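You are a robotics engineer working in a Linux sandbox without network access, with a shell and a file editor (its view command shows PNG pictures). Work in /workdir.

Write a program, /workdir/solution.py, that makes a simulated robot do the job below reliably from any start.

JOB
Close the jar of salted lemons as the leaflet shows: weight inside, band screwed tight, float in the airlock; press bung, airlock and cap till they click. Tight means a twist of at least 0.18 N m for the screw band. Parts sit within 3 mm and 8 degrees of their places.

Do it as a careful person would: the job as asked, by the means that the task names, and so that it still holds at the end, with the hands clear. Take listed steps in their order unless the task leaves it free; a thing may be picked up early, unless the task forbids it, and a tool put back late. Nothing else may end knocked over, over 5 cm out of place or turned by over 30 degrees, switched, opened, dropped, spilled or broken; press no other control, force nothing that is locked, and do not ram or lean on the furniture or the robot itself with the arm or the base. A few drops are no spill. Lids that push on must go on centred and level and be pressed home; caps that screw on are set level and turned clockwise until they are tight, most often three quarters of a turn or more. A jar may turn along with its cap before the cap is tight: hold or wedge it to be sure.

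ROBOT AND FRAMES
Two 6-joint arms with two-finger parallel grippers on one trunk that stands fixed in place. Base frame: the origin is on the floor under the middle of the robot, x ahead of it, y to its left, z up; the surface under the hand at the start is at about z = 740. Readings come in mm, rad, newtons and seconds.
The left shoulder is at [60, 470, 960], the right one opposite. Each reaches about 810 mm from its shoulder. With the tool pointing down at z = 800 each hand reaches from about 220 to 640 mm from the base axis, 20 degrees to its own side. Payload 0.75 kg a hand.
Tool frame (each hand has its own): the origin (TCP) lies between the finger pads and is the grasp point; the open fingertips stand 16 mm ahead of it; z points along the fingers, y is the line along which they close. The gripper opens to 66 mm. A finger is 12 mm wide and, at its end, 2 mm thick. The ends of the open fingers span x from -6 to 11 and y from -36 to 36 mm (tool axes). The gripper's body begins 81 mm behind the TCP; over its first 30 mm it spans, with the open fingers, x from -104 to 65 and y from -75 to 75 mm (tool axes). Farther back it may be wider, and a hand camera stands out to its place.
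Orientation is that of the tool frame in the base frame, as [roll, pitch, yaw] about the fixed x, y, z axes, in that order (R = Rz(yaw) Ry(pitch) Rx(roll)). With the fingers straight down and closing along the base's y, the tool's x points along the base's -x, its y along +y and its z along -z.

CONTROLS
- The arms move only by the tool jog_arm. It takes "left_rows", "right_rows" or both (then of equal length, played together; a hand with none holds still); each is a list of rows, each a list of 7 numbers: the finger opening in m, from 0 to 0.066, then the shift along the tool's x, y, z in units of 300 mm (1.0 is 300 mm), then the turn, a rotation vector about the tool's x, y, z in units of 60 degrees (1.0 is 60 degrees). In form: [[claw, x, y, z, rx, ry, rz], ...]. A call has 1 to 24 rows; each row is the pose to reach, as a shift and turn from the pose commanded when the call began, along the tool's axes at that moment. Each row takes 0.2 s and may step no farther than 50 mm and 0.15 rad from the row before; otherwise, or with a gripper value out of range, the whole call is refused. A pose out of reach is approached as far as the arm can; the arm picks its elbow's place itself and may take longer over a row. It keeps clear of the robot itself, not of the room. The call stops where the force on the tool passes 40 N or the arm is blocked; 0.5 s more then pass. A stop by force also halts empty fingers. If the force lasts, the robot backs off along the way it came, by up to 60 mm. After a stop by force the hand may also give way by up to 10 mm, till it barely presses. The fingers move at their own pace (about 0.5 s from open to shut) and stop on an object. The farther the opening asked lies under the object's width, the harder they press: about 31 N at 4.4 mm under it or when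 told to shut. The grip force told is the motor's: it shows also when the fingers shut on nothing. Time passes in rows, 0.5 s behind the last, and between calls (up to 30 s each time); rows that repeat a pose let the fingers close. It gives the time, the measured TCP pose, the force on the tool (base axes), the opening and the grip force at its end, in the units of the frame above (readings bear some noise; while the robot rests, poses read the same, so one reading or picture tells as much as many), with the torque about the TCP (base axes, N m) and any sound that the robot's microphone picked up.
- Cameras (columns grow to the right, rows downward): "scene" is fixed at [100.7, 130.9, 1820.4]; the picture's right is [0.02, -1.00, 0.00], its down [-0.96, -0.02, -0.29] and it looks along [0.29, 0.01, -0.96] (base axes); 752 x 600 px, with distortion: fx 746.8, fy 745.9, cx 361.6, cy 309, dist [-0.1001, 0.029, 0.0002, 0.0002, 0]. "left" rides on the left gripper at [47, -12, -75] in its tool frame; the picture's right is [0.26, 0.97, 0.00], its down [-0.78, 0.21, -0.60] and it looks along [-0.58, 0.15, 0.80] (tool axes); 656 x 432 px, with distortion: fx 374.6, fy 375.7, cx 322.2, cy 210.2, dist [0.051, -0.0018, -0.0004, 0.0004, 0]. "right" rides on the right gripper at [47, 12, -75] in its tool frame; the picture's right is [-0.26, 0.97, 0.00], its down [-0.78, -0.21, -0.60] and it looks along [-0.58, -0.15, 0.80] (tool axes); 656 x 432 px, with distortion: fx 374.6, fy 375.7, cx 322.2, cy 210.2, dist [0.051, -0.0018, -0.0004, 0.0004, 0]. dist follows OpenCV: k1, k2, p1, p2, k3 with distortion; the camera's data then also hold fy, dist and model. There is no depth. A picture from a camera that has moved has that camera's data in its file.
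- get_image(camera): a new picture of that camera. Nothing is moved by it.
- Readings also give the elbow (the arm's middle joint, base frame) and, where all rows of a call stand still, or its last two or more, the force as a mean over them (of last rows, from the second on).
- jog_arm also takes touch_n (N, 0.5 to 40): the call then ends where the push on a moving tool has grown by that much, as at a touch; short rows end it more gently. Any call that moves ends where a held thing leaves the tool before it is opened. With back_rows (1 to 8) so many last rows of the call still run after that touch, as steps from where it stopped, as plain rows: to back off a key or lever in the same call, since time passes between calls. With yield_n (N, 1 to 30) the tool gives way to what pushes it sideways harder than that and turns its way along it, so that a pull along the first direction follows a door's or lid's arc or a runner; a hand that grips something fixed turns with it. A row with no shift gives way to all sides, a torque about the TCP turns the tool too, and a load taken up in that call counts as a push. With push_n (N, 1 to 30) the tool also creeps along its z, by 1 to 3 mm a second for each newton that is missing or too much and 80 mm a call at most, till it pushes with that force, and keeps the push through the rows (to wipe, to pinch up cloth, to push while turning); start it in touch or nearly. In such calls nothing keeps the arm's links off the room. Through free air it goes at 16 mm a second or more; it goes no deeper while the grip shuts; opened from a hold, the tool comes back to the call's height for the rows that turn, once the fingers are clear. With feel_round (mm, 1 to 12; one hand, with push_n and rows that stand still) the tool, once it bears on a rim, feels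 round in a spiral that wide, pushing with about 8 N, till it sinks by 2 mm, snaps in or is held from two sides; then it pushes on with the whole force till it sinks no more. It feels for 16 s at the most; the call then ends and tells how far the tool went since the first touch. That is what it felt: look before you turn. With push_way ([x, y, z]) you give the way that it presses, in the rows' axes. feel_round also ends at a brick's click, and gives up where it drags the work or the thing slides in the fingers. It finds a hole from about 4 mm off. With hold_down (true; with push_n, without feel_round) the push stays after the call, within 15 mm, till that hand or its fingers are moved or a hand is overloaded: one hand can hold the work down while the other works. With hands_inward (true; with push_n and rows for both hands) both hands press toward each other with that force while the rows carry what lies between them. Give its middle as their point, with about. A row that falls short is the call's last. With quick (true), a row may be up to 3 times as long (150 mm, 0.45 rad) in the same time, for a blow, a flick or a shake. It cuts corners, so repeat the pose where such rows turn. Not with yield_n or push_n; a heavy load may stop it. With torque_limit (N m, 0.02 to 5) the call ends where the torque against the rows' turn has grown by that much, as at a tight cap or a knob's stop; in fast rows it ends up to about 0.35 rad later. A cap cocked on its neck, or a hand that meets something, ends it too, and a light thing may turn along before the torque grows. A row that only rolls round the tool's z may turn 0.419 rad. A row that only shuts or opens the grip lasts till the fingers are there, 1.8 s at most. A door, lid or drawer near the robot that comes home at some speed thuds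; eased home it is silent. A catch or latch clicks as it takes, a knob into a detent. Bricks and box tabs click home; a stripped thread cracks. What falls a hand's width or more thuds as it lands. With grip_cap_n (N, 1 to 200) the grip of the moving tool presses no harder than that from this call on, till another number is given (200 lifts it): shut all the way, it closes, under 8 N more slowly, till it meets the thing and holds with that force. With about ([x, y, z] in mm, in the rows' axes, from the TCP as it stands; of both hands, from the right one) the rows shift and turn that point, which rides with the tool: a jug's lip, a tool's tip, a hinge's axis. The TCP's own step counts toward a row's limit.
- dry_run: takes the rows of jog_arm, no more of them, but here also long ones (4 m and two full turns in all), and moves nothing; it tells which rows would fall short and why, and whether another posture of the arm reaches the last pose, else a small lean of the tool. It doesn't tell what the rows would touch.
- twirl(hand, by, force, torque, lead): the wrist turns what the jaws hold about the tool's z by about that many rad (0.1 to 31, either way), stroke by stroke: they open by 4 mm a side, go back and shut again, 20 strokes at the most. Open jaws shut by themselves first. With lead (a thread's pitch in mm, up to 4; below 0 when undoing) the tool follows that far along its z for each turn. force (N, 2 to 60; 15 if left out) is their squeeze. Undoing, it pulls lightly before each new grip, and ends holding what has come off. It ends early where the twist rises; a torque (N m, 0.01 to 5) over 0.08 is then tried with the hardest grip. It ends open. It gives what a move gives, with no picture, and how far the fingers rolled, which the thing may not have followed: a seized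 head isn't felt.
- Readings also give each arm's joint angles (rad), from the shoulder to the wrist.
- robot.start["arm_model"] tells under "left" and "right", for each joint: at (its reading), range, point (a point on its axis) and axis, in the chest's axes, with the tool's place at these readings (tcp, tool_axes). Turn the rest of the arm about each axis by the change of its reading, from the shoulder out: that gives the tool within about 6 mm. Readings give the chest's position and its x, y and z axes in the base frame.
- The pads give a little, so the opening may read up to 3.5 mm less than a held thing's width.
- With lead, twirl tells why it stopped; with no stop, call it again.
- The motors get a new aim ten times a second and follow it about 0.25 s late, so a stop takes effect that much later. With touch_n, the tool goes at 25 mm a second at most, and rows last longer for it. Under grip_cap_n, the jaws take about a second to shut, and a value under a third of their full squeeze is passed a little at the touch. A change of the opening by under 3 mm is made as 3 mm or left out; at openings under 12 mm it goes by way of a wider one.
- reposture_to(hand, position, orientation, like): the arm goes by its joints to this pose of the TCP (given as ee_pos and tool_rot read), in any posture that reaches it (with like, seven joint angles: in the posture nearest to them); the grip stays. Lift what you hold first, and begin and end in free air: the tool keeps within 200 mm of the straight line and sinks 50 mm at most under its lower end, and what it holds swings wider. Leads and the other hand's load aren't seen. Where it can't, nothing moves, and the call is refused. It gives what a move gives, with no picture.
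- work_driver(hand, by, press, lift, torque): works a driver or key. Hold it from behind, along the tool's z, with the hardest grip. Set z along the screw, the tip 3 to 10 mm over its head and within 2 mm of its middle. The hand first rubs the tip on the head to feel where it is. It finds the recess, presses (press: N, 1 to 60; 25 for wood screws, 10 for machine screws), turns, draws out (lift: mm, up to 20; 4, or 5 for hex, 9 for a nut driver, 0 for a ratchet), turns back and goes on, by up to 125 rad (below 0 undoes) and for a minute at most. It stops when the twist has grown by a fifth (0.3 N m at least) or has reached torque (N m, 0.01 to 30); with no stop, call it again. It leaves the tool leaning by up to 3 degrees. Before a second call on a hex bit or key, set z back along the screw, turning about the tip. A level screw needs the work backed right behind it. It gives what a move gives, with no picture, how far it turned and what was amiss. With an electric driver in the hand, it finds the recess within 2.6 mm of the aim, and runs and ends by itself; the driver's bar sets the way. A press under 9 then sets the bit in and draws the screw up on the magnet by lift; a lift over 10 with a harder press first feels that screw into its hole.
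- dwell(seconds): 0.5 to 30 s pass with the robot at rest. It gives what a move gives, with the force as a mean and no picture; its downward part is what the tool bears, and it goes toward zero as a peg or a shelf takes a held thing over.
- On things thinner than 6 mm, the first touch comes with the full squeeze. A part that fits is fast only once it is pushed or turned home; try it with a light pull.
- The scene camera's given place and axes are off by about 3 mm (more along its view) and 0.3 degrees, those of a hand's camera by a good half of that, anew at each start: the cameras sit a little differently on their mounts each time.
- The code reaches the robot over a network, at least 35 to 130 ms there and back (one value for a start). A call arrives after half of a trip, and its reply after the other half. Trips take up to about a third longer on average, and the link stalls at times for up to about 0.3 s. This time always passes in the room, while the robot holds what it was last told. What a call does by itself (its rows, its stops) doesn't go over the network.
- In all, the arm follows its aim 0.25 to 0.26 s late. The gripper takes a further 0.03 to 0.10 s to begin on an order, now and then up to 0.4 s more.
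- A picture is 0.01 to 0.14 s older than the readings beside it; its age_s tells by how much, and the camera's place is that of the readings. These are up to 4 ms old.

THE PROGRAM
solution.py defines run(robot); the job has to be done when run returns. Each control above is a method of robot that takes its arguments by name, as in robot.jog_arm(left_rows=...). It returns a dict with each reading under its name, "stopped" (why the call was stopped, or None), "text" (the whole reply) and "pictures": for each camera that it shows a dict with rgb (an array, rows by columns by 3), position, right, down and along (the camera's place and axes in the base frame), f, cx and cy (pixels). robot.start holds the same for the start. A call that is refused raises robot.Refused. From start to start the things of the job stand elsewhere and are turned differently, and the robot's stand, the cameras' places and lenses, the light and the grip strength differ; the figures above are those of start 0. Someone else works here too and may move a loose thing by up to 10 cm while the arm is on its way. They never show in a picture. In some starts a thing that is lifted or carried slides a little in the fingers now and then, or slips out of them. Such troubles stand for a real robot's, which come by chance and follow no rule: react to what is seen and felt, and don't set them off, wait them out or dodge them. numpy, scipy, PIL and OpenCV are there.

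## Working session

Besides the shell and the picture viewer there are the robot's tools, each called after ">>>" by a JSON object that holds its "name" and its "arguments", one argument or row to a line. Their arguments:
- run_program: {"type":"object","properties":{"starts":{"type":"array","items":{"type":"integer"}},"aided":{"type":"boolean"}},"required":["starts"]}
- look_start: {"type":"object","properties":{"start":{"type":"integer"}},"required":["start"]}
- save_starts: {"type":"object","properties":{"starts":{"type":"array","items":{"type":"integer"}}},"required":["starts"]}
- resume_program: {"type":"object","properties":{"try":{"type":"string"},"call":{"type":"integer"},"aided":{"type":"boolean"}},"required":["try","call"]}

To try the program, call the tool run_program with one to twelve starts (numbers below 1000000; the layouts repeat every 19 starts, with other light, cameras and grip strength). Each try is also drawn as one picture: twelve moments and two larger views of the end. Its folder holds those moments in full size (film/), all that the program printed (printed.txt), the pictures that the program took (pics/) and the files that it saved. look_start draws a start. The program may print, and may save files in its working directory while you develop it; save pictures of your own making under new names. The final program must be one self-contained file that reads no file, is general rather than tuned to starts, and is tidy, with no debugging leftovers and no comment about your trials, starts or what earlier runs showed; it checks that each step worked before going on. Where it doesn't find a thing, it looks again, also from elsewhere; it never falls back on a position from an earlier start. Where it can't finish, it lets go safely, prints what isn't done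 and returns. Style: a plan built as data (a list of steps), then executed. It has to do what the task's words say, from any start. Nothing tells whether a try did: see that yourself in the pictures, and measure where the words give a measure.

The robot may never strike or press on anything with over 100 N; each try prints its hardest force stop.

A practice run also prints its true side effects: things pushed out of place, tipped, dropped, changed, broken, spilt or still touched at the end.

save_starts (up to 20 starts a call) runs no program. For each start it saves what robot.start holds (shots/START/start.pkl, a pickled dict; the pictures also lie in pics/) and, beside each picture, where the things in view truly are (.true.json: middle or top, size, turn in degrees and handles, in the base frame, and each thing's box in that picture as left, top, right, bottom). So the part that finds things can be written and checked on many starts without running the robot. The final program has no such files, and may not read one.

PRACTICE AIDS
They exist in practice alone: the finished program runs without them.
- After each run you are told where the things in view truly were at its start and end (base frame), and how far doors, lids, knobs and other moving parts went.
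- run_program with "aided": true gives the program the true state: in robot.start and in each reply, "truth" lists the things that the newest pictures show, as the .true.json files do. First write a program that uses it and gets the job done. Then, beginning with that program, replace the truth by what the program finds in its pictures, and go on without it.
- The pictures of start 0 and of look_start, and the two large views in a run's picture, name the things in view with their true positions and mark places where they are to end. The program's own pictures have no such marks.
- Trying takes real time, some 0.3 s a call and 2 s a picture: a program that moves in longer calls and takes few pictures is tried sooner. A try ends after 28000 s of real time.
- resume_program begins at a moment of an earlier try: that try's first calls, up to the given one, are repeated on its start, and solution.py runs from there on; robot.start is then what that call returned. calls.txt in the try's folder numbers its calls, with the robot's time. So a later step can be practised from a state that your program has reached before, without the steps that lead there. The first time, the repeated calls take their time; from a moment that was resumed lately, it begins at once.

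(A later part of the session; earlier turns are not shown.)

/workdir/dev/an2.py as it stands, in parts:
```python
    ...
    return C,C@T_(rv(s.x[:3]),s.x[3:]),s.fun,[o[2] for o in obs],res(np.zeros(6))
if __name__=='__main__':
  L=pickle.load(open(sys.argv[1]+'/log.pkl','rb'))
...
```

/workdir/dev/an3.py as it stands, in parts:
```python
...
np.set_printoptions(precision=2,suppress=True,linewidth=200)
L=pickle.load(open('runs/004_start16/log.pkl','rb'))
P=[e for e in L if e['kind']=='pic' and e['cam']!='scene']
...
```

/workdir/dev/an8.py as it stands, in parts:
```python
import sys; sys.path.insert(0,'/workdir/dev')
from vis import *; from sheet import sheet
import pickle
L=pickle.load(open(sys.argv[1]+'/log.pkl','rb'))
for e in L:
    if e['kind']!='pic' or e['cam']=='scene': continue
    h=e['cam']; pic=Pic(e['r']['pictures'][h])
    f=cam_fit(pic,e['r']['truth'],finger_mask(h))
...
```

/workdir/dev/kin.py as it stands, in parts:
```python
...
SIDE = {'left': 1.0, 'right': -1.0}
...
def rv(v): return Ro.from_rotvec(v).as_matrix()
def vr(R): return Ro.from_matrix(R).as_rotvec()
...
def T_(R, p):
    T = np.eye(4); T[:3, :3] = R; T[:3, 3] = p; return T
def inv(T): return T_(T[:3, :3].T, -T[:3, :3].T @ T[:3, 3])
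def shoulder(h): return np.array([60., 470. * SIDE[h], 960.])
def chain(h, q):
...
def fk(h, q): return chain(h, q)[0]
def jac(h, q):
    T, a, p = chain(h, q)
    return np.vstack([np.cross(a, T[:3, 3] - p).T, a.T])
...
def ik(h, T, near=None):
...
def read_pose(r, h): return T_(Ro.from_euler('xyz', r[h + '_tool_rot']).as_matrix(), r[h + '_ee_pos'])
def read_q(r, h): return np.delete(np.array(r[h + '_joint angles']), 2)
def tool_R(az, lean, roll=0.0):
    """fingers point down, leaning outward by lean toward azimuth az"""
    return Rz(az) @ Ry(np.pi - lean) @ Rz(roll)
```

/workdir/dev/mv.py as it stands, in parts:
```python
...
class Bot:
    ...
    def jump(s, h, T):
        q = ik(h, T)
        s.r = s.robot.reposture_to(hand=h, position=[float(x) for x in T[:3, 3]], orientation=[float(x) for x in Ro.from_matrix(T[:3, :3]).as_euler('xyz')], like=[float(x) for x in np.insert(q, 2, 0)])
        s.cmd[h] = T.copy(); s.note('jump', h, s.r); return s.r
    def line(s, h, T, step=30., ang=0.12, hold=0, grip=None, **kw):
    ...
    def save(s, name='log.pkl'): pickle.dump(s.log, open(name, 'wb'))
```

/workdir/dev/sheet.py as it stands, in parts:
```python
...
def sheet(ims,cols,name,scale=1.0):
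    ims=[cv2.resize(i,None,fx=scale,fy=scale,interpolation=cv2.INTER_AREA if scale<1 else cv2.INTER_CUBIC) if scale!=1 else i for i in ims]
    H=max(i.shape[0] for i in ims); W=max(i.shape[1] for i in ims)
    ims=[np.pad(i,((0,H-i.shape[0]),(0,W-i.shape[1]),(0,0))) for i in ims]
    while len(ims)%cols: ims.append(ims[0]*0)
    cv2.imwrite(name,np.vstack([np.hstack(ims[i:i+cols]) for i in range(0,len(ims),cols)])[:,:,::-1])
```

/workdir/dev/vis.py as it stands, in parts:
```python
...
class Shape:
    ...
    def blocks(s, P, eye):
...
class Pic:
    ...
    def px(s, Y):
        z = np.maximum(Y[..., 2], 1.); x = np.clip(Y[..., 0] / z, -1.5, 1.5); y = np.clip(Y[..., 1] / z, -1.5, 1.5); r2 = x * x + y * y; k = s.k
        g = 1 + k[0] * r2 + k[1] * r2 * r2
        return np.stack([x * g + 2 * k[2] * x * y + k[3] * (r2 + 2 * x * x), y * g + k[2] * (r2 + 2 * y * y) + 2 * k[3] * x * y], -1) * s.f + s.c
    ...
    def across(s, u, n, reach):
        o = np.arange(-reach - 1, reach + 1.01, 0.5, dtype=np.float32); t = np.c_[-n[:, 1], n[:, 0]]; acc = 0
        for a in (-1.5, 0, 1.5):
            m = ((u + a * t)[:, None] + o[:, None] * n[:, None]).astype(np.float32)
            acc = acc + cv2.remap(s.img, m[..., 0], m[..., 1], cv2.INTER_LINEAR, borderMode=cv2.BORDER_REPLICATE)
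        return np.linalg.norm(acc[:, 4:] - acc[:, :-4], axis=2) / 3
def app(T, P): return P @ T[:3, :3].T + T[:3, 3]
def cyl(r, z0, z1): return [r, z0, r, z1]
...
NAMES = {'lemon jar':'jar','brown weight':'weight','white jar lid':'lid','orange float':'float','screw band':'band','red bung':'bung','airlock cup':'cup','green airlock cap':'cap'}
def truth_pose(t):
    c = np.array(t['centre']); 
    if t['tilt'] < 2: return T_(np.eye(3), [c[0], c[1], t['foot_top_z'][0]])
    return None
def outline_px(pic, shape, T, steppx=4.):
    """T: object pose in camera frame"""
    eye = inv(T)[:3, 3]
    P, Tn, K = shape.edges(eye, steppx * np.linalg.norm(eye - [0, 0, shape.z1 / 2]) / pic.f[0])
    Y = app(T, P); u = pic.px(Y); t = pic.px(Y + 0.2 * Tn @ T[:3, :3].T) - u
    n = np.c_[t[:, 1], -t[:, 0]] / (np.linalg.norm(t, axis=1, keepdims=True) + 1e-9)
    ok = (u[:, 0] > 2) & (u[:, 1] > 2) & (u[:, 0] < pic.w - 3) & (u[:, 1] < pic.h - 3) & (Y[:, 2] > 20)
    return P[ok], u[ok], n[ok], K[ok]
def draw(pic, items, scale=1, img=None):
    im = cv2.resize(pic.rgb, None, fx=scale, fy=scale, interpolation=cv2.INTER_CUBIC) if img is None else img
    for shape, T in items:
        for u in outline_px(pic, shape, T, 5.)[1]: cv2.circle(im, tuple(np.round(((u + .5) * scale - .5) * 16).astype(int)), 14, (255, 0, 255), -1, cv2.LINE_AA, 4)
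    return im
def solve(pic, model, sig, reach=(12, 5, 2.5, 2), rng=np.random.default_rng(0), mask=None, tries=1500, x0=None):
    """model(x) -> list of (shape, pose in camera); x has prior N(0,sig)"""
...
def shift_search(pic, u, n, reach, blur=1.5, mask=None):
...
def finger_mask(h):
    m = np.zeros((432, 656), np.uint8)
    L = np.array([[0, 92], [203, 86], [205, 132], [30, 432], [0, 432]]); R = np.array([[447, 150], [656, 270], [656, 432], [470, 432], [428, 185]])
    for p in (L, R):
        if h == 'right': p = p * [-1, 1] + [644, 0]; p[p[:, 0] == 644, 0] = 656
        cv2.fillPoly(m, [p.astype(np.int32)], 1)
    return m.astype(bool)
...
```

```bash
cd /workdir
cat > dev/ba.py <<'EOF'
import sys; sys.path.insert(0,'/workdir/dev')
from vis import *; from sheet import sheet
import pickle, os
np.set_printoptions(precision=2,suppress=True,linewidth=200)
def grav(h,q):
    T,a,p=chain(h,q); g=np.array([0,0,-1.])
    ms=[(1,(p[1]+p[2])/2,0.8),(2,p[2]+(p[3]-p[2])*.45,1.0),(5,app(T,np.array([[-15,0,-120.]]))[0],1.0)]
    return np.array([sum(m*a[j]@np.cross(c-p[j],g) for k,c,m in ms if k>=j) for j in range(6)])*9.81e-3
NK=24
def kmodel(h,x,o):
    B=T_(np.eye(3),shoulder(h)); B=B@T_(rv(x[18:21]),x[21:24])@inv(B)
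    return B@fk(h,o['q']+x[:6]+x[12:18]*o['g'])@o['M']@T_(rv(x[6:9]),x[9:12])
KS=np.r_[[.06]*6,[.003]*3,[1.5]*3,[1e-6,.003,.003,.02,.02,.02],[.003]*3,[1]*3]
def load(runs):
    O=[]
    for r in runs:
        for e in pickle.load(open(r+'/log.pkl','rb')):
            if e['kind']!='pic' or e['cam']=='scene' or e.get('name')=='fingers' or str(e.get('name'))[:2] in('j0','j1','j2','j3','j4','j5','ju'): continue
            h=e['cam']; pic=Pic(e['r']['pictures'][h]); T=read_pose(e['last'],h)
            O.append(dict(h=h,raw=e['r']['pictures'][h],M=inv(T)@pic.pose,C=pic.pose,q0=read_q(e['last'],h),truth=e['r']['truth'],name=e.get('name')))
    for h in SIDE:
        Ms=np.array([o['M'] for o in O if o['h']==h]); M=np.median(Ms,0); U,_,V=np.linalg.svd(M[:3,:3]); M[:3,:3]=U@V
        print(h,M,Ms.std(0)[:3,3])
        for o in O:
            if o['h']==h: o['M']=M; o['q']=ik(h,o['C']@inv(M),o['q0']); o['g']=grav(h,o['q'])
    return O
def build(par):
    p=par
    return dict(
 weight=Shape([(0,0),(p['w_r']-p['w_c'],0),(p['w_r'],p['w_c']),(p['w_r'],p['w_h']),(p['w_k'],p['w_h']+2),(p['w_k'],p['w_H']-.7),(p['w_k']-.7,p['w_H']),(0,p['w_H'])], [(p['w_r'],p['w_h']),(p['w_kt'],p['w_H'])], [cyl(p['w_r'],1,p['w_h']),cyl(p['w_k'],12,22)]),
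 lid=Shape([(p['l_i'],0),(20,0),(20,p['l_a']),(p['l_r'],p['l_a']),(p['l_r'],p['l_b']),(p['l_k'],p['l_b']),(p['l_k'],p['l_H']),(p['l_i'],p['l_H'])], [(p['l_r'],p['l_a']),(p['l_r'],p['l_b']),(p['l_k'],p['l_H']),(p['l_i'],p['l_ih'])], [cyl(p['l_k'],p['l_b'],p['l_H'])]),
 band=Shape([(26,0),(p['b_r'],0),(p['b_r'],p['b_h']),(p['b_t'],p['b_H']),(p['b_i'],p['b_H']),(p['b_i'],17),(26,17)], [(p['b_r'],0),(p['b_r'],p['b_h']),(p['b_t'],p['b_H']),(p['b_i'],p['b_H'])], [cyl(p['b_r'],0,17)]),
 bung=Shape([(4,0),(p['u_0'],0),(p['u_1'],3),(p['u_1'],p['u_a']),(p['u_r'],p['u_a']),(p['u_r'],p['u_H']),(p['u_i'],p['u_H'])], [(p['u_0'],0),(p['u_r'],p['u_a']),(p['u_r'],p['u_H']),(p['u_i'],p['u_ih'])], [cyl(p['u_r'],p['u_a'],p['u_H']),cyl(p['u_1'],3,p['u_a'])]),
 float=Shape([(0,0),(p['f_r'],0),(p['f_r'],p['f_h']),(8,33),(0,33)], [(p['f_r'],0),(p['f_r'],p['f_h'])], [cyl(p['f_r'],0,32)]),
 cap=Shape([(0,0),(p['c_r'],0),(p['c_r'],p['c_h']),(p['c_t'],p['c_H']),(0,p['c_H'])], [(p['c_r'],0),(p['c_r'],p['c_h']),(p['c_t'],p['c_H'])], [cyl(p['c_r'],0,12)]),
 jar=Shape([(0,0),(p['j_r'],0),(p['j_r'],p['j_h']),(44,p['j_h']),(44,90),(25,115),(25,135),(22,135),(22,110),(0,110)], [(p['j_r'],0),(p['j_r'],p['j_h']),(p['j_t'],p['j_H'])], [cyl(p['j_r'],0,p['j_h'])]))
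PAR=dict(w_r=20,w_c=1,w_h=6,w_k=6.5,w_kt=6,w_H=23,l_i=7,l_ih=19,l_a=5,l_b=8,l_r=25.5,l_k=12,l_H=20,b_r=29.3,b_h=16.5,b_t=28,b_H=18,b_i=19.5,u_0=6,u_1=7,u_a=10,u_r=11.3,u_H=21,u_i=4,u_ih=20,f_r=9,f_h=32,c_r=19.5,c_h=12,c_t=18.5,c_H=13,j_r=47,j_h=11,j_t=45,j_H=12.5)
def ringvec(sh): return np.r_[sh.rings[:,:2].ravel(),sh.sides[:,0]]
def objs_of(o,S,dpos): 
    out=[]
    for t in o['truth']:
        n=NAMES.get(t['name'])
        if n in S and truth_pose(t) is not None:
            key=(n,)+tuple(np.round(np.array(t['centre'][:2])/1)); T=truth_pose(t); T[:2,3]+=dpos.setdefault(key,np.zeros(2)); out.append((n,key,T))
    return out
def measure(o,pic,S,D,dpos,K,w):
    ob=objs_of(o,S,dpos); rows=[]; m=finger_mask(o['h'])
    for n,key,T in ob:
        Tc=inv(D)@T; P,u,nn,kk=outline_px(pic,S[n],Tc)
        ok=~m[u[:,1].astype(int),u[:,0].astype(int)]
        for n2,k2,T2 in ob:
            if k2!=key and ok.any(): ok&=~S[n2].blocks(app(inv(T2)@T,P),(inv(T2)@D)[:3,3])
        P,u,nn,kk=P[ok],u[ok],nn[ok],kk[ok]
        if len(u)<5: continue
        g=pic.across(u,nn,K); g=g/(g+.12); oo=np.arange(g.shape[1])*.5-K
        pk=(g[:,1:-1]>=g[:,:-2])&(g[:,1:-1]>g[:,2:]); den=g[:,:-2]-2*g[:,1:-1]+g[:,2:]
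        pos=oo[1:-1]+.25*(g[:,:-2]-g[:,2:])/np.minimum(den,-1e-6); wt=pk*g[:,1:-1]**2/(1+(pos/w)**2)**2; j=wt.argmax(1); ii=np.arange(len(u)); W=wt[ii,j]*2; e=np.where(W>0,pos[ii,j],0)
        Y=app(Tc,P); G=np.stack([((pic.px(Y+.01*a)-u)*nn).sum(1)/.01 for a in np.eye(3)],1)
        rows.append((n,key,P,kk,Y,G,Tc,e,W))
    return rows
if __name__=='__main__':
  O=load(['runs/003_start16','runs/004_start16','runs/005_start16'])
  st=pickle.load(open('tmp/ba.pkl','rb')) if os.path.exists('tmp/ba.pkl') else None
  par=dict(PAR); kx={'left':np.r_[np.radians([.7,-.7,2,-3,-1,2.6]),np.zeros(18)],'right':np.r_[np.radians([2.3,1.8,-3.5,-4.7,3.3,-1.3]),np.zeros(18)]}; dpos={}
  if st: par.update(st['par']); kx=st['kx']; dpos=st['dpos']
  S=build(par)
  for i,o in enumerate(O):
    if st and sys.argv[1]=='keep': o['D']=st['D'][i]; continue
    pic=Pic(o['raw']); pic.pose=kmodel(o['h'],kx[o['h']],o); m=finger_mask(o['h'])
    ob=[(S[n],inv(pic.pose)@T) for n,k,T in objs_of(o,S,dpos)]; L=[outline_px(pic,s,T) for s,T in ob]; u,n=np.vstack([a[1] for a in L]),np.vstack([a[2] for a in L])
    o['D']=pic.pose
    if len(u)<30: continue
    d,v=shift_search(pic,u,n,35 if not st else 12,2,m); z=np.median(np.concatenate([app(T,a[0])[:,2] for (s,T),a in zip(ob,L)])); mid=np.array([0,0,z])
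    G=lambda x:T_(rv(x[:3]),x[3:]+mid-rv(x[:3])@mid)
    x,sc,info=solve(pic,lambda x:[(s,G(x)@T) for s,T in ob],[.01]*3+[4]*3,x0=np.r_[0,0,0,d/pic.f*z,0],mask=m,reach=(8,4,2.5))
    o['D']=pic.pose@inv(G(x))
  keys=list(par); pics=[None]*len(O)
  for it,(sr,sp,K,w) in enumerate(eval(sys.argv[2])):
    S=build(par); dS={}
    for a,k in enumerate(keys):
        p2=dict(par); p2[k]+=.01; S2=build(p2)
        for n in S: dS.setdefault(n,[]).append((ringvec(S2[n])-ringvec(S[n]))/.01)
    for o in O: objs_of(o,S,dpos)
    pk=list(dpos); NG=2*NK+len(keys)+2*len(pk); H=np.zeros((NG,NG)); b=np.zeros(NG); keep=[]
    for o in O:
        pic=Pic(o['raw']); rows=measure(o,pic,S,o['D'],dpos,K,w); A=[];E=[];Wt=[]
        for n,key,P,kk,Y,G,Tc,e,W in rows:
            J=np.zeros((len(P),6+NG)); J[:,:3]=np.cross(G,Y); J[:,3:6]=-G; Go=G@Tc[:3,:3]; c=6+2*NK+len(keys)+2*pk.index(key); J[:,c:c+2]=Go[:,:2]
            rad=(Go[:,:2]*P[:,:2]).sum(1)/np.hypot(P[:,0],P[:,1]); Dm=np.array(dS[n]).T; nr=len(S[n].rings)
            J[:,6+2*NK:6+2*NK+len(keys)]=rad[:,None]*Dm[np.where(kk<100,2*kk,2*nr+kk-100)]+(Go[:,2]*(kk<100))[:,None]*Dm[np.where(kk<100,2*kk+1,0)]
            A.append(J);E.append(e);Wt.append(W*.5)
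        h=o['h']; x=kx[h]; Km=kmodel(h,x,o); f=lambda Km:(lambda Z:np.r_[vr(Z[:3,:3]),Z[:3,3]])(inv(Km)@o['D']); r0=f(Km); o['r0']=r0
        J=np.zeros((6,6+NG)); J[:,:6]=np.eye(6); c=6+NK*(h=='right')
        for a in range(NK): d=np.zeros(NK); d[a]=1e-5; J[:,c+a]=(f(kmodel(h,x+d,o))-r0)/1e-5
        sg=np.array([sr]*3+[sp]*3); o['q_']=np.mean(np.concatenate(Wt)) if Wt else 0
        A.append(J);E.append(-r0);Wt.append(1/sg**2/(1+np.sum((r0/sg)**2)/20)); A=np.vstack(A);E=np.concatenate(E);Wt=np.concatenate(Wt)
        Hh=A.T@(A*Wt[:,None]); bb=A.T@(Wt*E); Pi=np.linalg.inv(Hh[:6,:6]); H+=Hh[6:,6:]-Hh[6:,:6]@Pi@Hh[:6,6:]; b+=bb[6:]-Hh[6:,:6]@Pi@bb[:6]; keep.append((Pi,Hh[:6,6:],bb[:6]))
    cur=np.r_[kx['left'],kx['right'],[par[k]-PAR[k] for k in keys],np.concatenate([dpos[k] for k in pk])]; sg=np.r_[KS,KS,[.7]*len(keys),[.15]*(2*len(pk))]
    dx=np.linalg.solve(H+np.diag(1/sg**2),b-cur/sg**2); kx['left']=kx['left']+dx[:NK]; kx['right']=kx['right']+dx[NK:2*NK]
    for a,k in enumerate(keys): par[k]+=dx[2*NK+a]
    for a,k in enumerate(pk): dpos[k]=dpos[k]+dx[2*NK+len(keys)+2*a:][:2]
    for o,(Pi,Hc,bb) in zip(O,keep): d=Pi@(bb-Hc@dx); o['D']=o['D']@T_(rv(d[:3]),d[3:])
    R=np.array([o['r0'] for o in O]); print(it,'q %.3f'%np.mean([o['q_'] for o in O]),'mad',np.degrees(np.median(abs(R[:,:3]),0))*1.48,np.median(abs(R[:,3:]),0)*1.48,flush=True)
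  print({k:round(float(v),2) for k,v in par.items()}); print(np.array(list(dpos.values())).T)
  for h in SIDE: x=kx[h]; print(h,'offs',np.degrees(x[:6]),'cam',np.degrees(x[6:9]),x[9:12],'flex mrad/Nm',x[12:18]*1000,'base',np.degrees(x[18:21]),x[21:])
  pickle.dump(dict(par=par,kx=kx,dpos=dpos,D=[o['D'] for o in O]),open('tmp/ba.pkl','wb'))
EOF
rm -f tmp/ba.pkl; time python3 dev/ba.py new "[(.015,3,4,1.5)]*3+[(.01,2,3,1)]*4"; python3 dev/ba.py new "[(.007,1.5,3,1)]*3+[(.005,1,2,.7)]*4"
```

```text
left [[  0.26  -0.77  -0.58  47.  ]
 [  0.97   0.21   0.15 -12.08]
 [  0.    -0.6    0.8  -74.57]
 [  0.     0.     0.     1.  ]] [0.36 0.33 0.26]
right [[ -0.26  -0.78  -0.58  46.83]
 [  0.97  -0.2   -0.15  13.15]
 [  0.    -0.6    0.8  -74.31]
 [  0.     0.     0.     1.  ]] [0.54 0.48 0.2 ]
0 q 0.437 mad [0.66 0.5  0.38] [2.74 3.82 2.95]
1 q 0.476 mad [0.24 0.24 0.17] [1.11 1.05 1.  ]
2 q 0.489 mad [0.17 0.17 0.14] [1.1  0.77 0.69]
3 q 0.446 mad [0.15 0.15 0.13] [1.05 0.67 0.55]
4 q 0.453 mad [0.09 0.11 0.08] [0.67 0.49 0.4 ]
5 q 0.458 mad [0.08 0.1  0.08] [0.62 0.47 0.34]
6 q 0.462 mad [0.08 0.1  0.08] [0.56 0.44 0.33]
{'w_r': 19.79, 'w_c': 1.0, 'w_h': 6.77, 'w_k': 6.56, 'w_kt': 5.61, 'w_H': 21.01, 'l_i': 7.19, 'l_ih': 18.34, 'l_a': 7.62, 'l_b': 7.96, 'l_r': 25.77, 'l_k': 12.54, 'l_H': 19.36, 'b_r': 29.19, 'b_h': 15.85, 'b_t': 27.81, 'b_H': 17.62, 'b_i': 19.46, 'u_0': 6.87, 'u_1': 7.19, 'u_a': 8.49, 'u_r': 11.48, 'u_H': 19.46, 'u_i': 4.08, 'u_ih': 18.56, 'f_r': 8.9, 'f_h': 30.93, 'c_r': 19.38, 'c_h': 12.11, 'c_t': 18.68, 'c_H': 12.78, 'j_r': 46.86, 'j_h': 13.24, 'j_t': 45.0, 'j_H': 14.66}
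[[-0.1   0.07 -0.43  0.13  0.22 -0.12  0.04  0.13  0.  ]
 [ 0.2  -0.1  -0.52 -0.02 -0.13  0.25  0.11  0.17  0.  ]]
left offs [ 0.2   0.28  0.11 -1.72  1.4   1.53] cam [ 0.13 -0.06 -0.06] [ 0.9   0.77 -0.09] flex mrad/Nm [ 0.   -0.57 -0.    1.03  1.67 -2.8 ] base [-0.11  0.13 -0.  ] [ 2.61 -0.4  -0.28]
right offs [ 1.74  0.66 -0.49 -4.99  0.16 -2.07] cam [0.1  0.07 0.02] [2.17 0.55 1.62] flex mrad/Nm [ 0.   -0.4  -0.95 -2.9  -8.4   2.14] base [-0.02  0.21  0.  ] [-0.13  1.81  0.63]
left [[  0.26  -0.77  -0.58  47.  ]
 [  0.97   0.21   0.15 -12.08]
 [  0.    -0.6    0.8  -74.57]
 [  0.     0.     0.     1.  ]] [0.36 0.33 0.26]
right [[ -0.26  -0.78  -0.58  46.83]
 [  0.97  -0.2   -0.15  13.15]
 [  0.    -0.6    0.8  -74.31]
 [  0.     0.     0.     1.  ]] [0.54 0.48 0.2 ]
0 q 0.473 mad [0.14 0.13 0.11] [0.82 0.77 0.44]
1 q 0.475 mad [0.07 0.07 0.07] [0.49 0.38 0.26]
2 q 0.476 mad [0.05 0.07 0.07] [0.43 0.33 0.25]
3 q 0.428 mad [0.06 0.07 0.07] [0.42 0.33 0.25]
4 q 0.427 mad [0.04 0.05 0.05] [0.24 0.19 0.22]
5 q 0.428 mad [0.04 0.05 0.06] [0.23 0.18 0.22]
6 q 0.428 mad [0.04 0.04 0.05] [0.23 0.18 0.21]
{'w_r': 19.95, 'w_c': 1.0, 'w_h': 6.97, 'w_k': 6.81, 'w_kt': 5.96, 'w_H': 20.71, 'l_i': 7.22, 'l_ih': 18.15, 'l_a': 7.91, 'l_b': 7.92, 'l_r': 25.76, 'l_k': 12.53, 'l_H': 19.17, 'b_r': 29.24, 'b_h': 15.69, 'b_t': 27.81, 'b_H': 17.44, 'b_i': 19.43, 'u_0': 6.81, 'u_1': 7.14, 'u_a': 8.52, 'u_r': 11.46, 'u_H': 19.43, 'u_i': 4.07, 'u_ih': 18.55, 'f_r': 8.93, 'f_h': 30.91, 'c_r': 19.35, 'c_h': 11.98, 'c_t': 18.84, 'c_H': 12.39, 'j_r': 46.82, 'j_h': 13.27, 'j_t': 45.09, 'j_H': 14.9}
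[[-0.13  0.04 -0.43  0.13  0.23 -0.14  0.07  0.14  0.  ]
 [ 0.19 -0.07 -0.54 -0.03 -0.16  0.19  0.08  0.31  0.  ]]
left offs [ 0.33  0.12  0.05 -1.76  1.44  1.67] cam [ 0.15 -0.06 -0.06] [ 0.65  0.78 -0.34] flex mrad/Nm [ 0.   -0.4   0.49 -0.38  1.15 -4.38] base [-0.07  0.15 -0.  ] [ 3.88 -0.37 -0.54]
right offs [ 1.71  0.44 -0.32 -5.07 -0.11 -2.06] cam [ 0.11  0.03 -0.02] [2.31 0.42 1.61] flex mrad/Nm [ 0.   -0.34 -0.53 -4.07 -5.64  0.8 ] base [-0.03  0.33  0.  ] [-0.24  2.36  0.9 ]
real	0m31.536s
user	1m1.388s
sys	0m0.463s
```

```bash
cd /workdir; cat > dev/an9.py <<'EOF'
import sys; sys.path.insert(0,'/workdir/dev')
from ba import *
O=load(['runs/003_start16','runs/004_start16','runs/005_start16']); st=pickle.load(open('tmp/ba.pkl','rb')); S=build(st['par'])
I=[i for i,o in enumerate(O) if o['name'] in NAMES]; ims=[]
for k in (1,2,8,9,10,16,17,19,22):
    o=O[I[k]]; D=st['D'][I[k]]; pic=Pic(o['raw']); n=NAMES[o['name']]
    T=[inv(D)@T for m,key,T in objs_of(o,S,st['dpos']) if m==n][0]
    sc=3 if n in('weight','bung','float','cap') else 2.2
    c=pic.px(app(T,np.array([[0,0,S[n].z1/2]])))[0]; im=draw(pic,[(S[n],T)],sc); a=int(max(0,c[1]*sc-215)); b=int(c[0]*sc-235)
    ims.append(im[a:a+430,b:b+470])
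sheet(ims,3,'tmp/a.png')
EOF
python3 dev/an9.py >/dev/null
```

```text
(no output)
```

View /workdir/tmp/a.png

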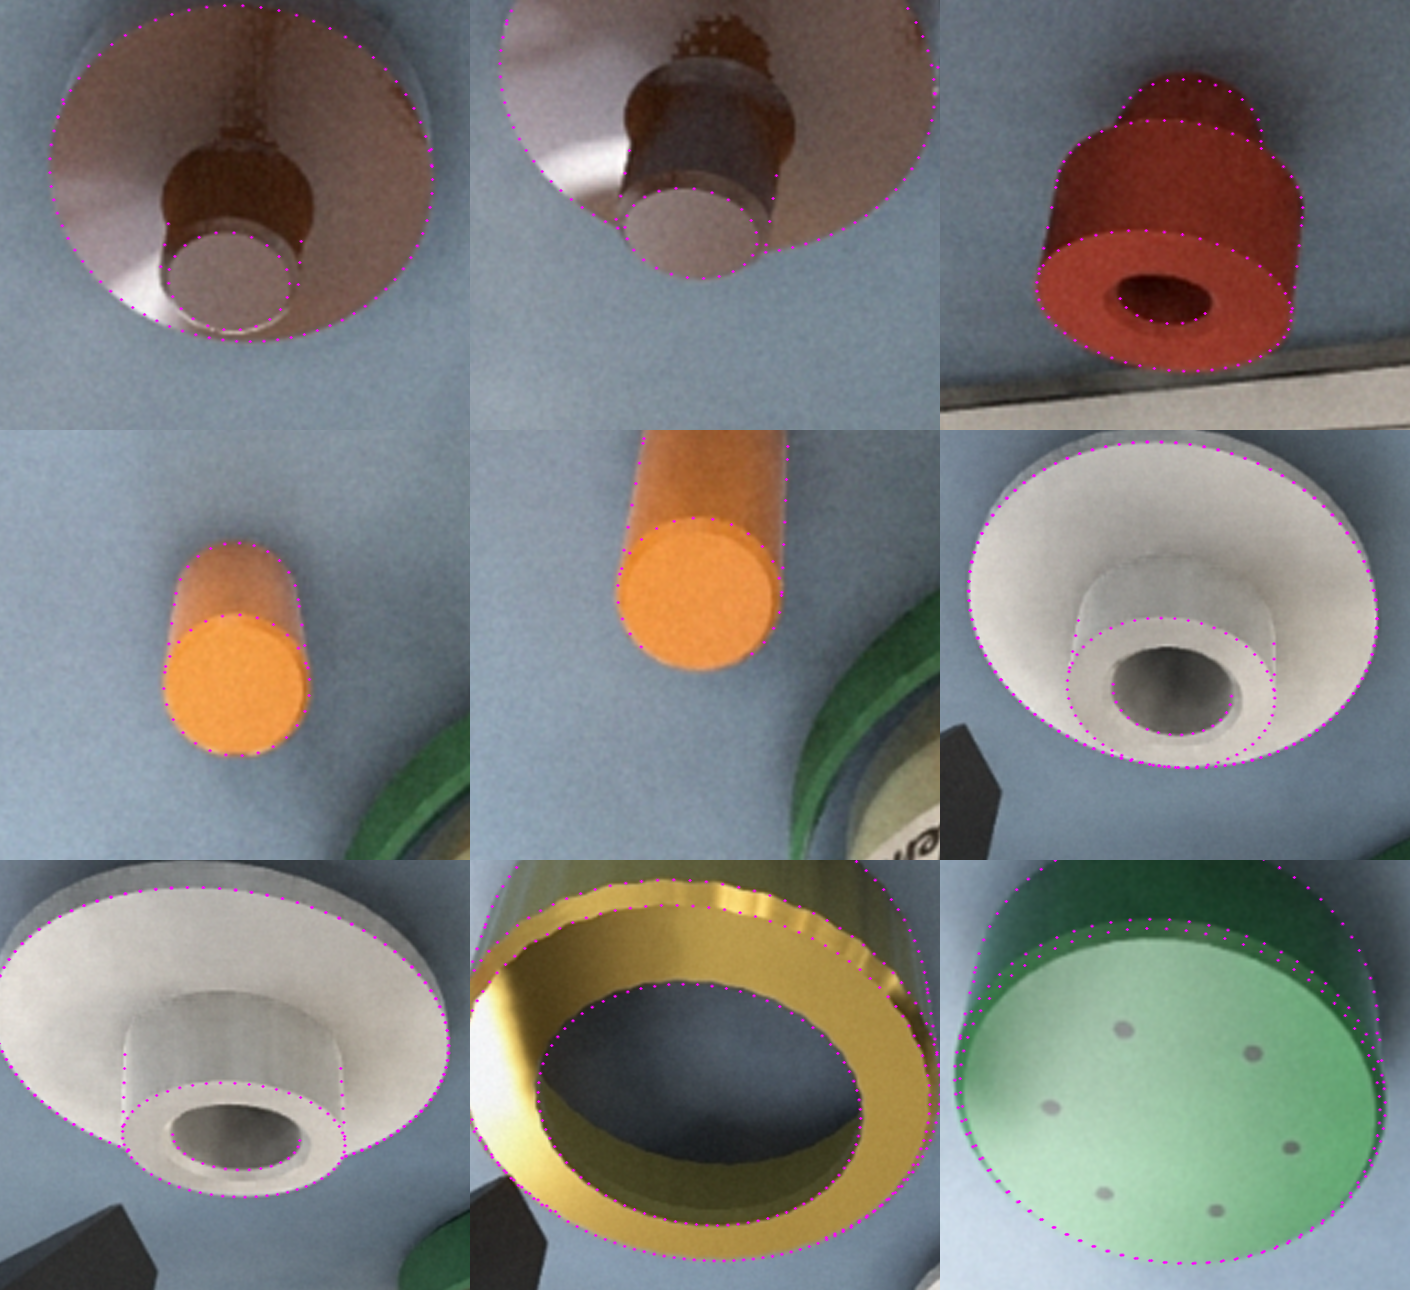

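```bash
cd /workdir; cat > solution.py <<'EOF'
import sys; sys.path.insert(0, '/workdir/dev')
from mv import *
def run(robot):
    b = Bot(robot)
    b.jump('right', T_(tool_R(0.9, 0.0), [330, -200, 1050]))
    b.jump('left', T_(tool_R(-1.2, 0.85), [220, 150, 1090]))
    for w in (66, 15):
      for roll in (0, 1.57, -1.57):
        b.line('right', T_(tool_R(0.9+0.5-roll, 0.0), [300, -110, 1030]), grip=w, hold=3)
        b.pic('left', name='%d %.2f' % (w, roll))
    b.save()
EOF
cat > dev/an10.py <<'EOF'
import sys; sys.path.insert(0,'/workdir/dev')
from ba import *
r=sys.argv[1]; O=load([r]); st=pickle.load(open('tmp/ba.pkl','rb')); L=[e for e in pickle.load(open(r+'/log.pkl','rb')) if e['kind']=='pic']; ims=[]
from ba import kmodel
for o,e in zip(O,L):
    pic=Pic(o['raw']); D=kmodel('left',st['kx']['left'],o); q=ik('right',read_pose(e['last'],'right'),read_q(e['last'],'right'))
    x=st['kx']['right'].copy(); x[6:12]=0; T=inv(D)@kmodel('right',x,dict(q=q,g=grav('right',q),M=np.eye(4)))
    eye=inv(T)[:3,3]; ax=0 if abs(eye[1])>abs(eye[0]) else 1
    # rectify onto plane
    a,z=np.meshgrid(np.arange(-120,100,.5),np.arange(-190,30,.5)); P=np.zeros(a.shape+(3,)); P[...,ax]=a; P[...,2]=z
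    u=pic.px(app(T,P)).astype(np.float32); im=cv2.remap((255*(pic.rgb/255.)**.55).astype(np.uint8),u[...,0],u[...,1],cv2.INTER_CUBIC)
    for k in range(-120,100,20): cv2.line(im,((k+120)*2,0),((k+120)*2,440),(255,0,0) if k==0 else (0,255,255),1)
    for k in range(-180,30,20): cv2.line(im,(0,(k+190)*2),(440,(k+190)*2),(255,0,0) if k==0 else (0,255,255),1)
    cv2.putText(im,'xy'[ax]+' eye '+str(np.round(eye)),(5,15),0,.5,(255,0,0),1); ims.append(im)
sheet(ims,3,'tmp/a.png')
EOF
```

```text
(no output)
```

>>> {"name": "run_program", "arguments": {
  "starts": [16],
  "aided": true
}}

```text
start 16: the program ran to its end; ended at 33 s after 16 calls; force stops 0; side effects: none; picture: runs/006_start16/film.png
truly, at the start (base frame, mm): lemon jar middle [410.0, 60.0, 807.0], turned -90.0 degrees; brown weight middle [285.0, 270.0, 751.0], turned 34.0 degrees; white jar lid middle [393.0, -53.0, 750.0], turned 171.0 degrees; orange float middle [330.0, 69.0, 756.0], turned -176.0 degrees; screw band middle [383.0, -136.0, 749.0], turned 176.0 degrees; red bung middle [473.0, 142.0, 750.0], turned -12.0 degrees; airlock cup middle [388.0, 189.0, 756.0], turned -9.0 degrees; green airlock cap middle [342.0, -254.0, 746.0], turned 48.0 degrees; airlock drainer middle [430.0, 280.0, 754.0], turned -90.0 degrees; leaflet middle [610.0, -5.0, 873.0], turned -90.0 degrees; salt mill middle [640.0, 370.0, 830.0], turned -90.0 degrees; pot of basil middle [595.0, -500.0, 865.0], turned -70.0 degrees
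truly, at the end (base frame, mm): lemon jar middle [410.0, 60.0, 807.0], turned -90.0 degrees; brown weight middle [285.0, 270.0, 751.0], turned 34.0 degrees; white jar lid middle [393.0, -53.0, 750.0], turned 171.0 degrees; orange float middle [330.0, 69.0, 756.0], turned -176.0 degrees; screw band middle [383.0, -136.0, 749.0], turned 176.0 degrees; red bung middle [473.0, 142.0, 750.0], turned -12.0 degrees; airlock cup middle [388.0, 189.0, 756.0], turned -9.0 degrees; green airlock cap middle [342.0, -254.0, 746.0], turned 48.0 degrees; leaflet middle [610.0, -5.0, 873.0], turned -90.0 degrees; airlock drainer middle [430.0, 280.0, 754.0], turned -90.0 degrees
```

```bash
cd /workdir; python3 dev/an10.py $(ls -d runs/* | tail -1) 2>&1 | tail -3
```

```text
    Ms=np.array([o['M'] for o in O if o['h']==h]); M=np.median(Ms,0); U,_,V=np.linalg.svd(M[:3,:3]); M[:3,:3]=U@V
                                                                                          ~^^^^^^^
IndexError: invalid index to scalar variable.
```

```bash
cd /workdir; sed -i "s/    for h in SIDE:\n        Ms/X/; s/^    for h in SIDE:\$/    for h in set(o['h'] for o in O):/" dev/ba.py; python3 dev/an10.py $(ls -d runs/* | tail -1) 2>&1 | tail -1
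```

```text
 [  0.     0.     0.     1.  ]] [0.1  0.06 0.09]
```

View /workdir/tmp/a.png

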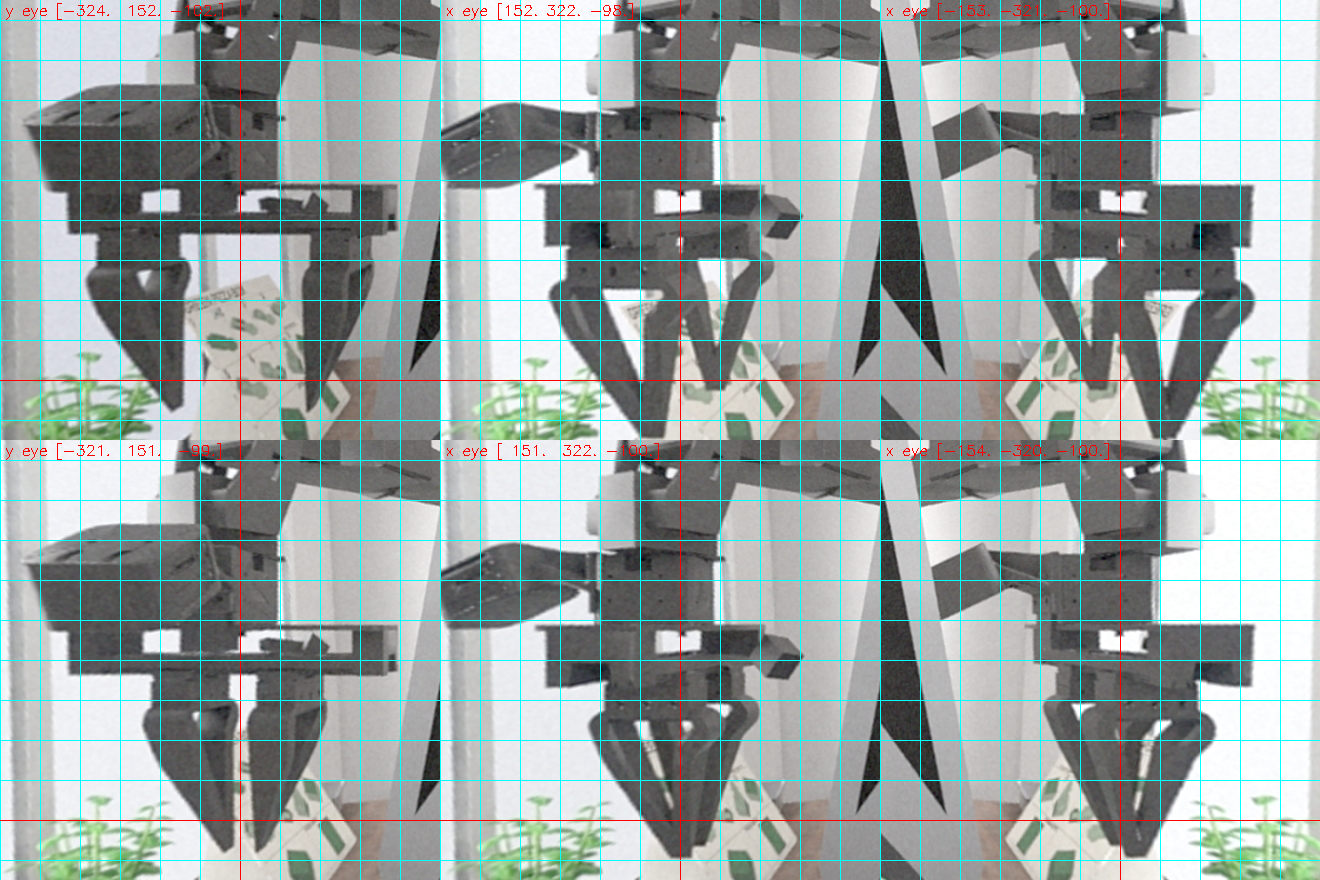

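```bash
cd /workdir
cat > solution.py <<'EOF'
import sys; sys.path.insert(0, '/workdir/dev')
from mv import *
def run(robot):
    b = Bot(robot)
    park = {h: T_(tool_R(-SIDE[h]*0.1, 0.3), [380, 400*SIDE[h], 1020]) for h in SIDE}
    for h in SIDE: b.jump(h, park[h])
    for h, q0 in (('right', np.array([0.74,-0.08,2.08,0.11,1.08,-0.53])), ('left', np.array([0.9,0.75,0.8,-0.1,1.1,0.3])), ('right', np.array([0.9,0.4,1.4,0.2,1.0,0.3]))):
        b.jump(h, fk(h, q0)); s = 0
        for d in [1]*10 + [-1]*20 + [1]*20 + [-2]*12 + [3]*8:
            s += d
            b.line(h, fk(h, q0 + s * np.array([.0015, .003, -.002, .002, .002, .002])), hold=1)
        b.jump(h, park[h])
    b.save()
EOF
cat > dev/an11.py <<'EOF'
import sys; sys.path.insert(0,'/workdir/dev')
from ba import *
E=[];Tq=[];G=[]
for e in pickle.load(open('runs/003_start16/log.pkl','rb')):
    if e['kind']!='line': continue
    h=e['h']; r=e['r']; q=ik(h,read_pose(r,h),read_q(r,h)); J=jac(h,q); J[:3]/=1000
    E.append(ik(h,e['cmd'],q)-q); Tq.append(J.T@np.r_[r.get(h+'_mean force',r[h+'_ft_force']),r[h+'_torque']]); G.append(grav(h,q))
E,Tq,G=map(np.array,(E,Tq,G))
for j in range(6):
    A=np.c_[E[:,j],G[:,j] if j else 0*G[:,j],np.ones(len(E))]; c=np.linalg.lstsq(A,Tq[:,j],rcond=None)[0]; print(j,c,'res',(A@c-Tq[:,j]).std().round(3),'tau sd',Tq[:,j].std().round(3))
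L=[e for e in pickle.load(open(sys.argv[1]+'/log.pkl','rb')) if e['kind']=='line']
im=np.full((900,1500,3),255,np.uint8)
for k in range(3):
    D=L[70*k:70*k+70]; h=D[0]['h']; q=np.array([ik(h,read_pose(e['r'],h),read_q(e['r'],h)) for e in D]); qc=np.array([ik(h,e['cmd'],x) for e,x in zip(D,q)]); print(grav(h,q[0]))
    for j in range(6):
        o=np.array([250*j+125,300*k+150]); x=(qc[:,j]-qc[19,j])*1000; y=(q[:,j]-qc[19,j])*1000; s=2.6 if j==1 else 4
        P=(o+np.c_[x,-y]*s).astype(np.int32); cv2.polylines(im,[P],False,(255,0,0)); [cv2.circle(im,tuple(map(int,p)),2,(0,0,0),-1) for p in P]
        cv2.line(im,tuple(map(int,o-[110,-110])),tuple(map(int,o+[110,-110])),(0,160,0)); e=(x-y); cv2.putText(im,'%.1f %.1f'%(np.median(e[[26,27,28,29,58,59,60,61]]),np.median(e[[46,47,48,49,68,69]])),tuple(map(int,o+[0,120])),0,.5,(0,0,0))
cv2.imwrite('tmp/a.png',im)
EOF
```

```text
(no output)
```

>>> {"name": "run_program", "arguments": {
  "starts": [16]
}}

```text
start 16: the program ran to its end; ended at 224 s after 218 calls; force stops 0; side effects: none; picture: runs/007_start16/film.png
truly, at the start (base frame, mm): lemon jar middle [410.0, 60.0, 807.0], turned -90.0 degrees; brown weight middle [285.0, 270.0, 751.0], turned 34.0 degrees; white jar lid middle [393.0, -53.0, 750.0], turned 171.0 degrees; orange float middle [330.0, 69.0, 756.0], turned -176.0 degrees; screw band middle [383.0, -136.0, 749.0], turned 176.0 degrees; red bung middle [473.0, 142.0, 750.0], turned -12.0 degrees; airlock cup middle [388.0, 189.0, 756.0], turned -9.0 degrees; green airlock cap middle [342.0, -254.0, 746.0], turned 48.0 degrees; airlock drainer middle [430.0, 280.0, 754.0], turned -90.0 degrees; leaflet middle [610.0, -5.0, 873.0], turned -90.0 degrees; salt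 mill middle [640.0, 370.0, 830.0], turned -90.0 degrees; pot of basil middle [595.0, -500.0, 865.0], turned -70.0 degrees
truly, at the end (base frame, mm): lemon jar middle [410.0, 60.0, 807.0], turned -90.0 degrees; brown weight middle [285.0, 270.0, 751.0], turned 34.0 degrees; white jar lid middle [393.0, -53.0, 750.0], turned 171.0 degrees; orange float middle [330.0, 69.0, 756.0], turned -176.0 degrees; screw band middle [383.0, -136.0, 749.0], turned 176.0 degrees; red bung middle [473.0, 142.0, 750.0], turned -12.0 degrees; airlock cup middle [388.0, 189.0, 756.0], turned -9.0 degrees; green airlock cap middle [342.0, -254.0, 746.0], turned 48.0 degrees; airlock drainer middle [430.0, 280.0, 754.0], turned -90.0 degrees; pot of basil middle [595.0, -500.0, 865.0], turned -70.0 degrees; salt mill middle [640.0, 370.0, 830.0], turned -90.0 degrees
```

```bash
cd /workdir; python3 dev/an11.py $(ls -d runs/* | tail -1) 2>&1 | tail -13
```

```text
Traceback (most recent call last):
  File "/workdir/dev/an11.py", line 7, in <module>
    E.append(ik(h,e['cmd'],q)-q); Tq.append(J.T@np.r_[r.get(h+'_mean force',r[h+'_ft_force']),r[h+'_torque']]); G.append(grav(h,q))
             ~~~~~~~~~~~~~~~~^~
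TypeError: unsupported operand type(s) for -: 'NoneType' and 'float'
```

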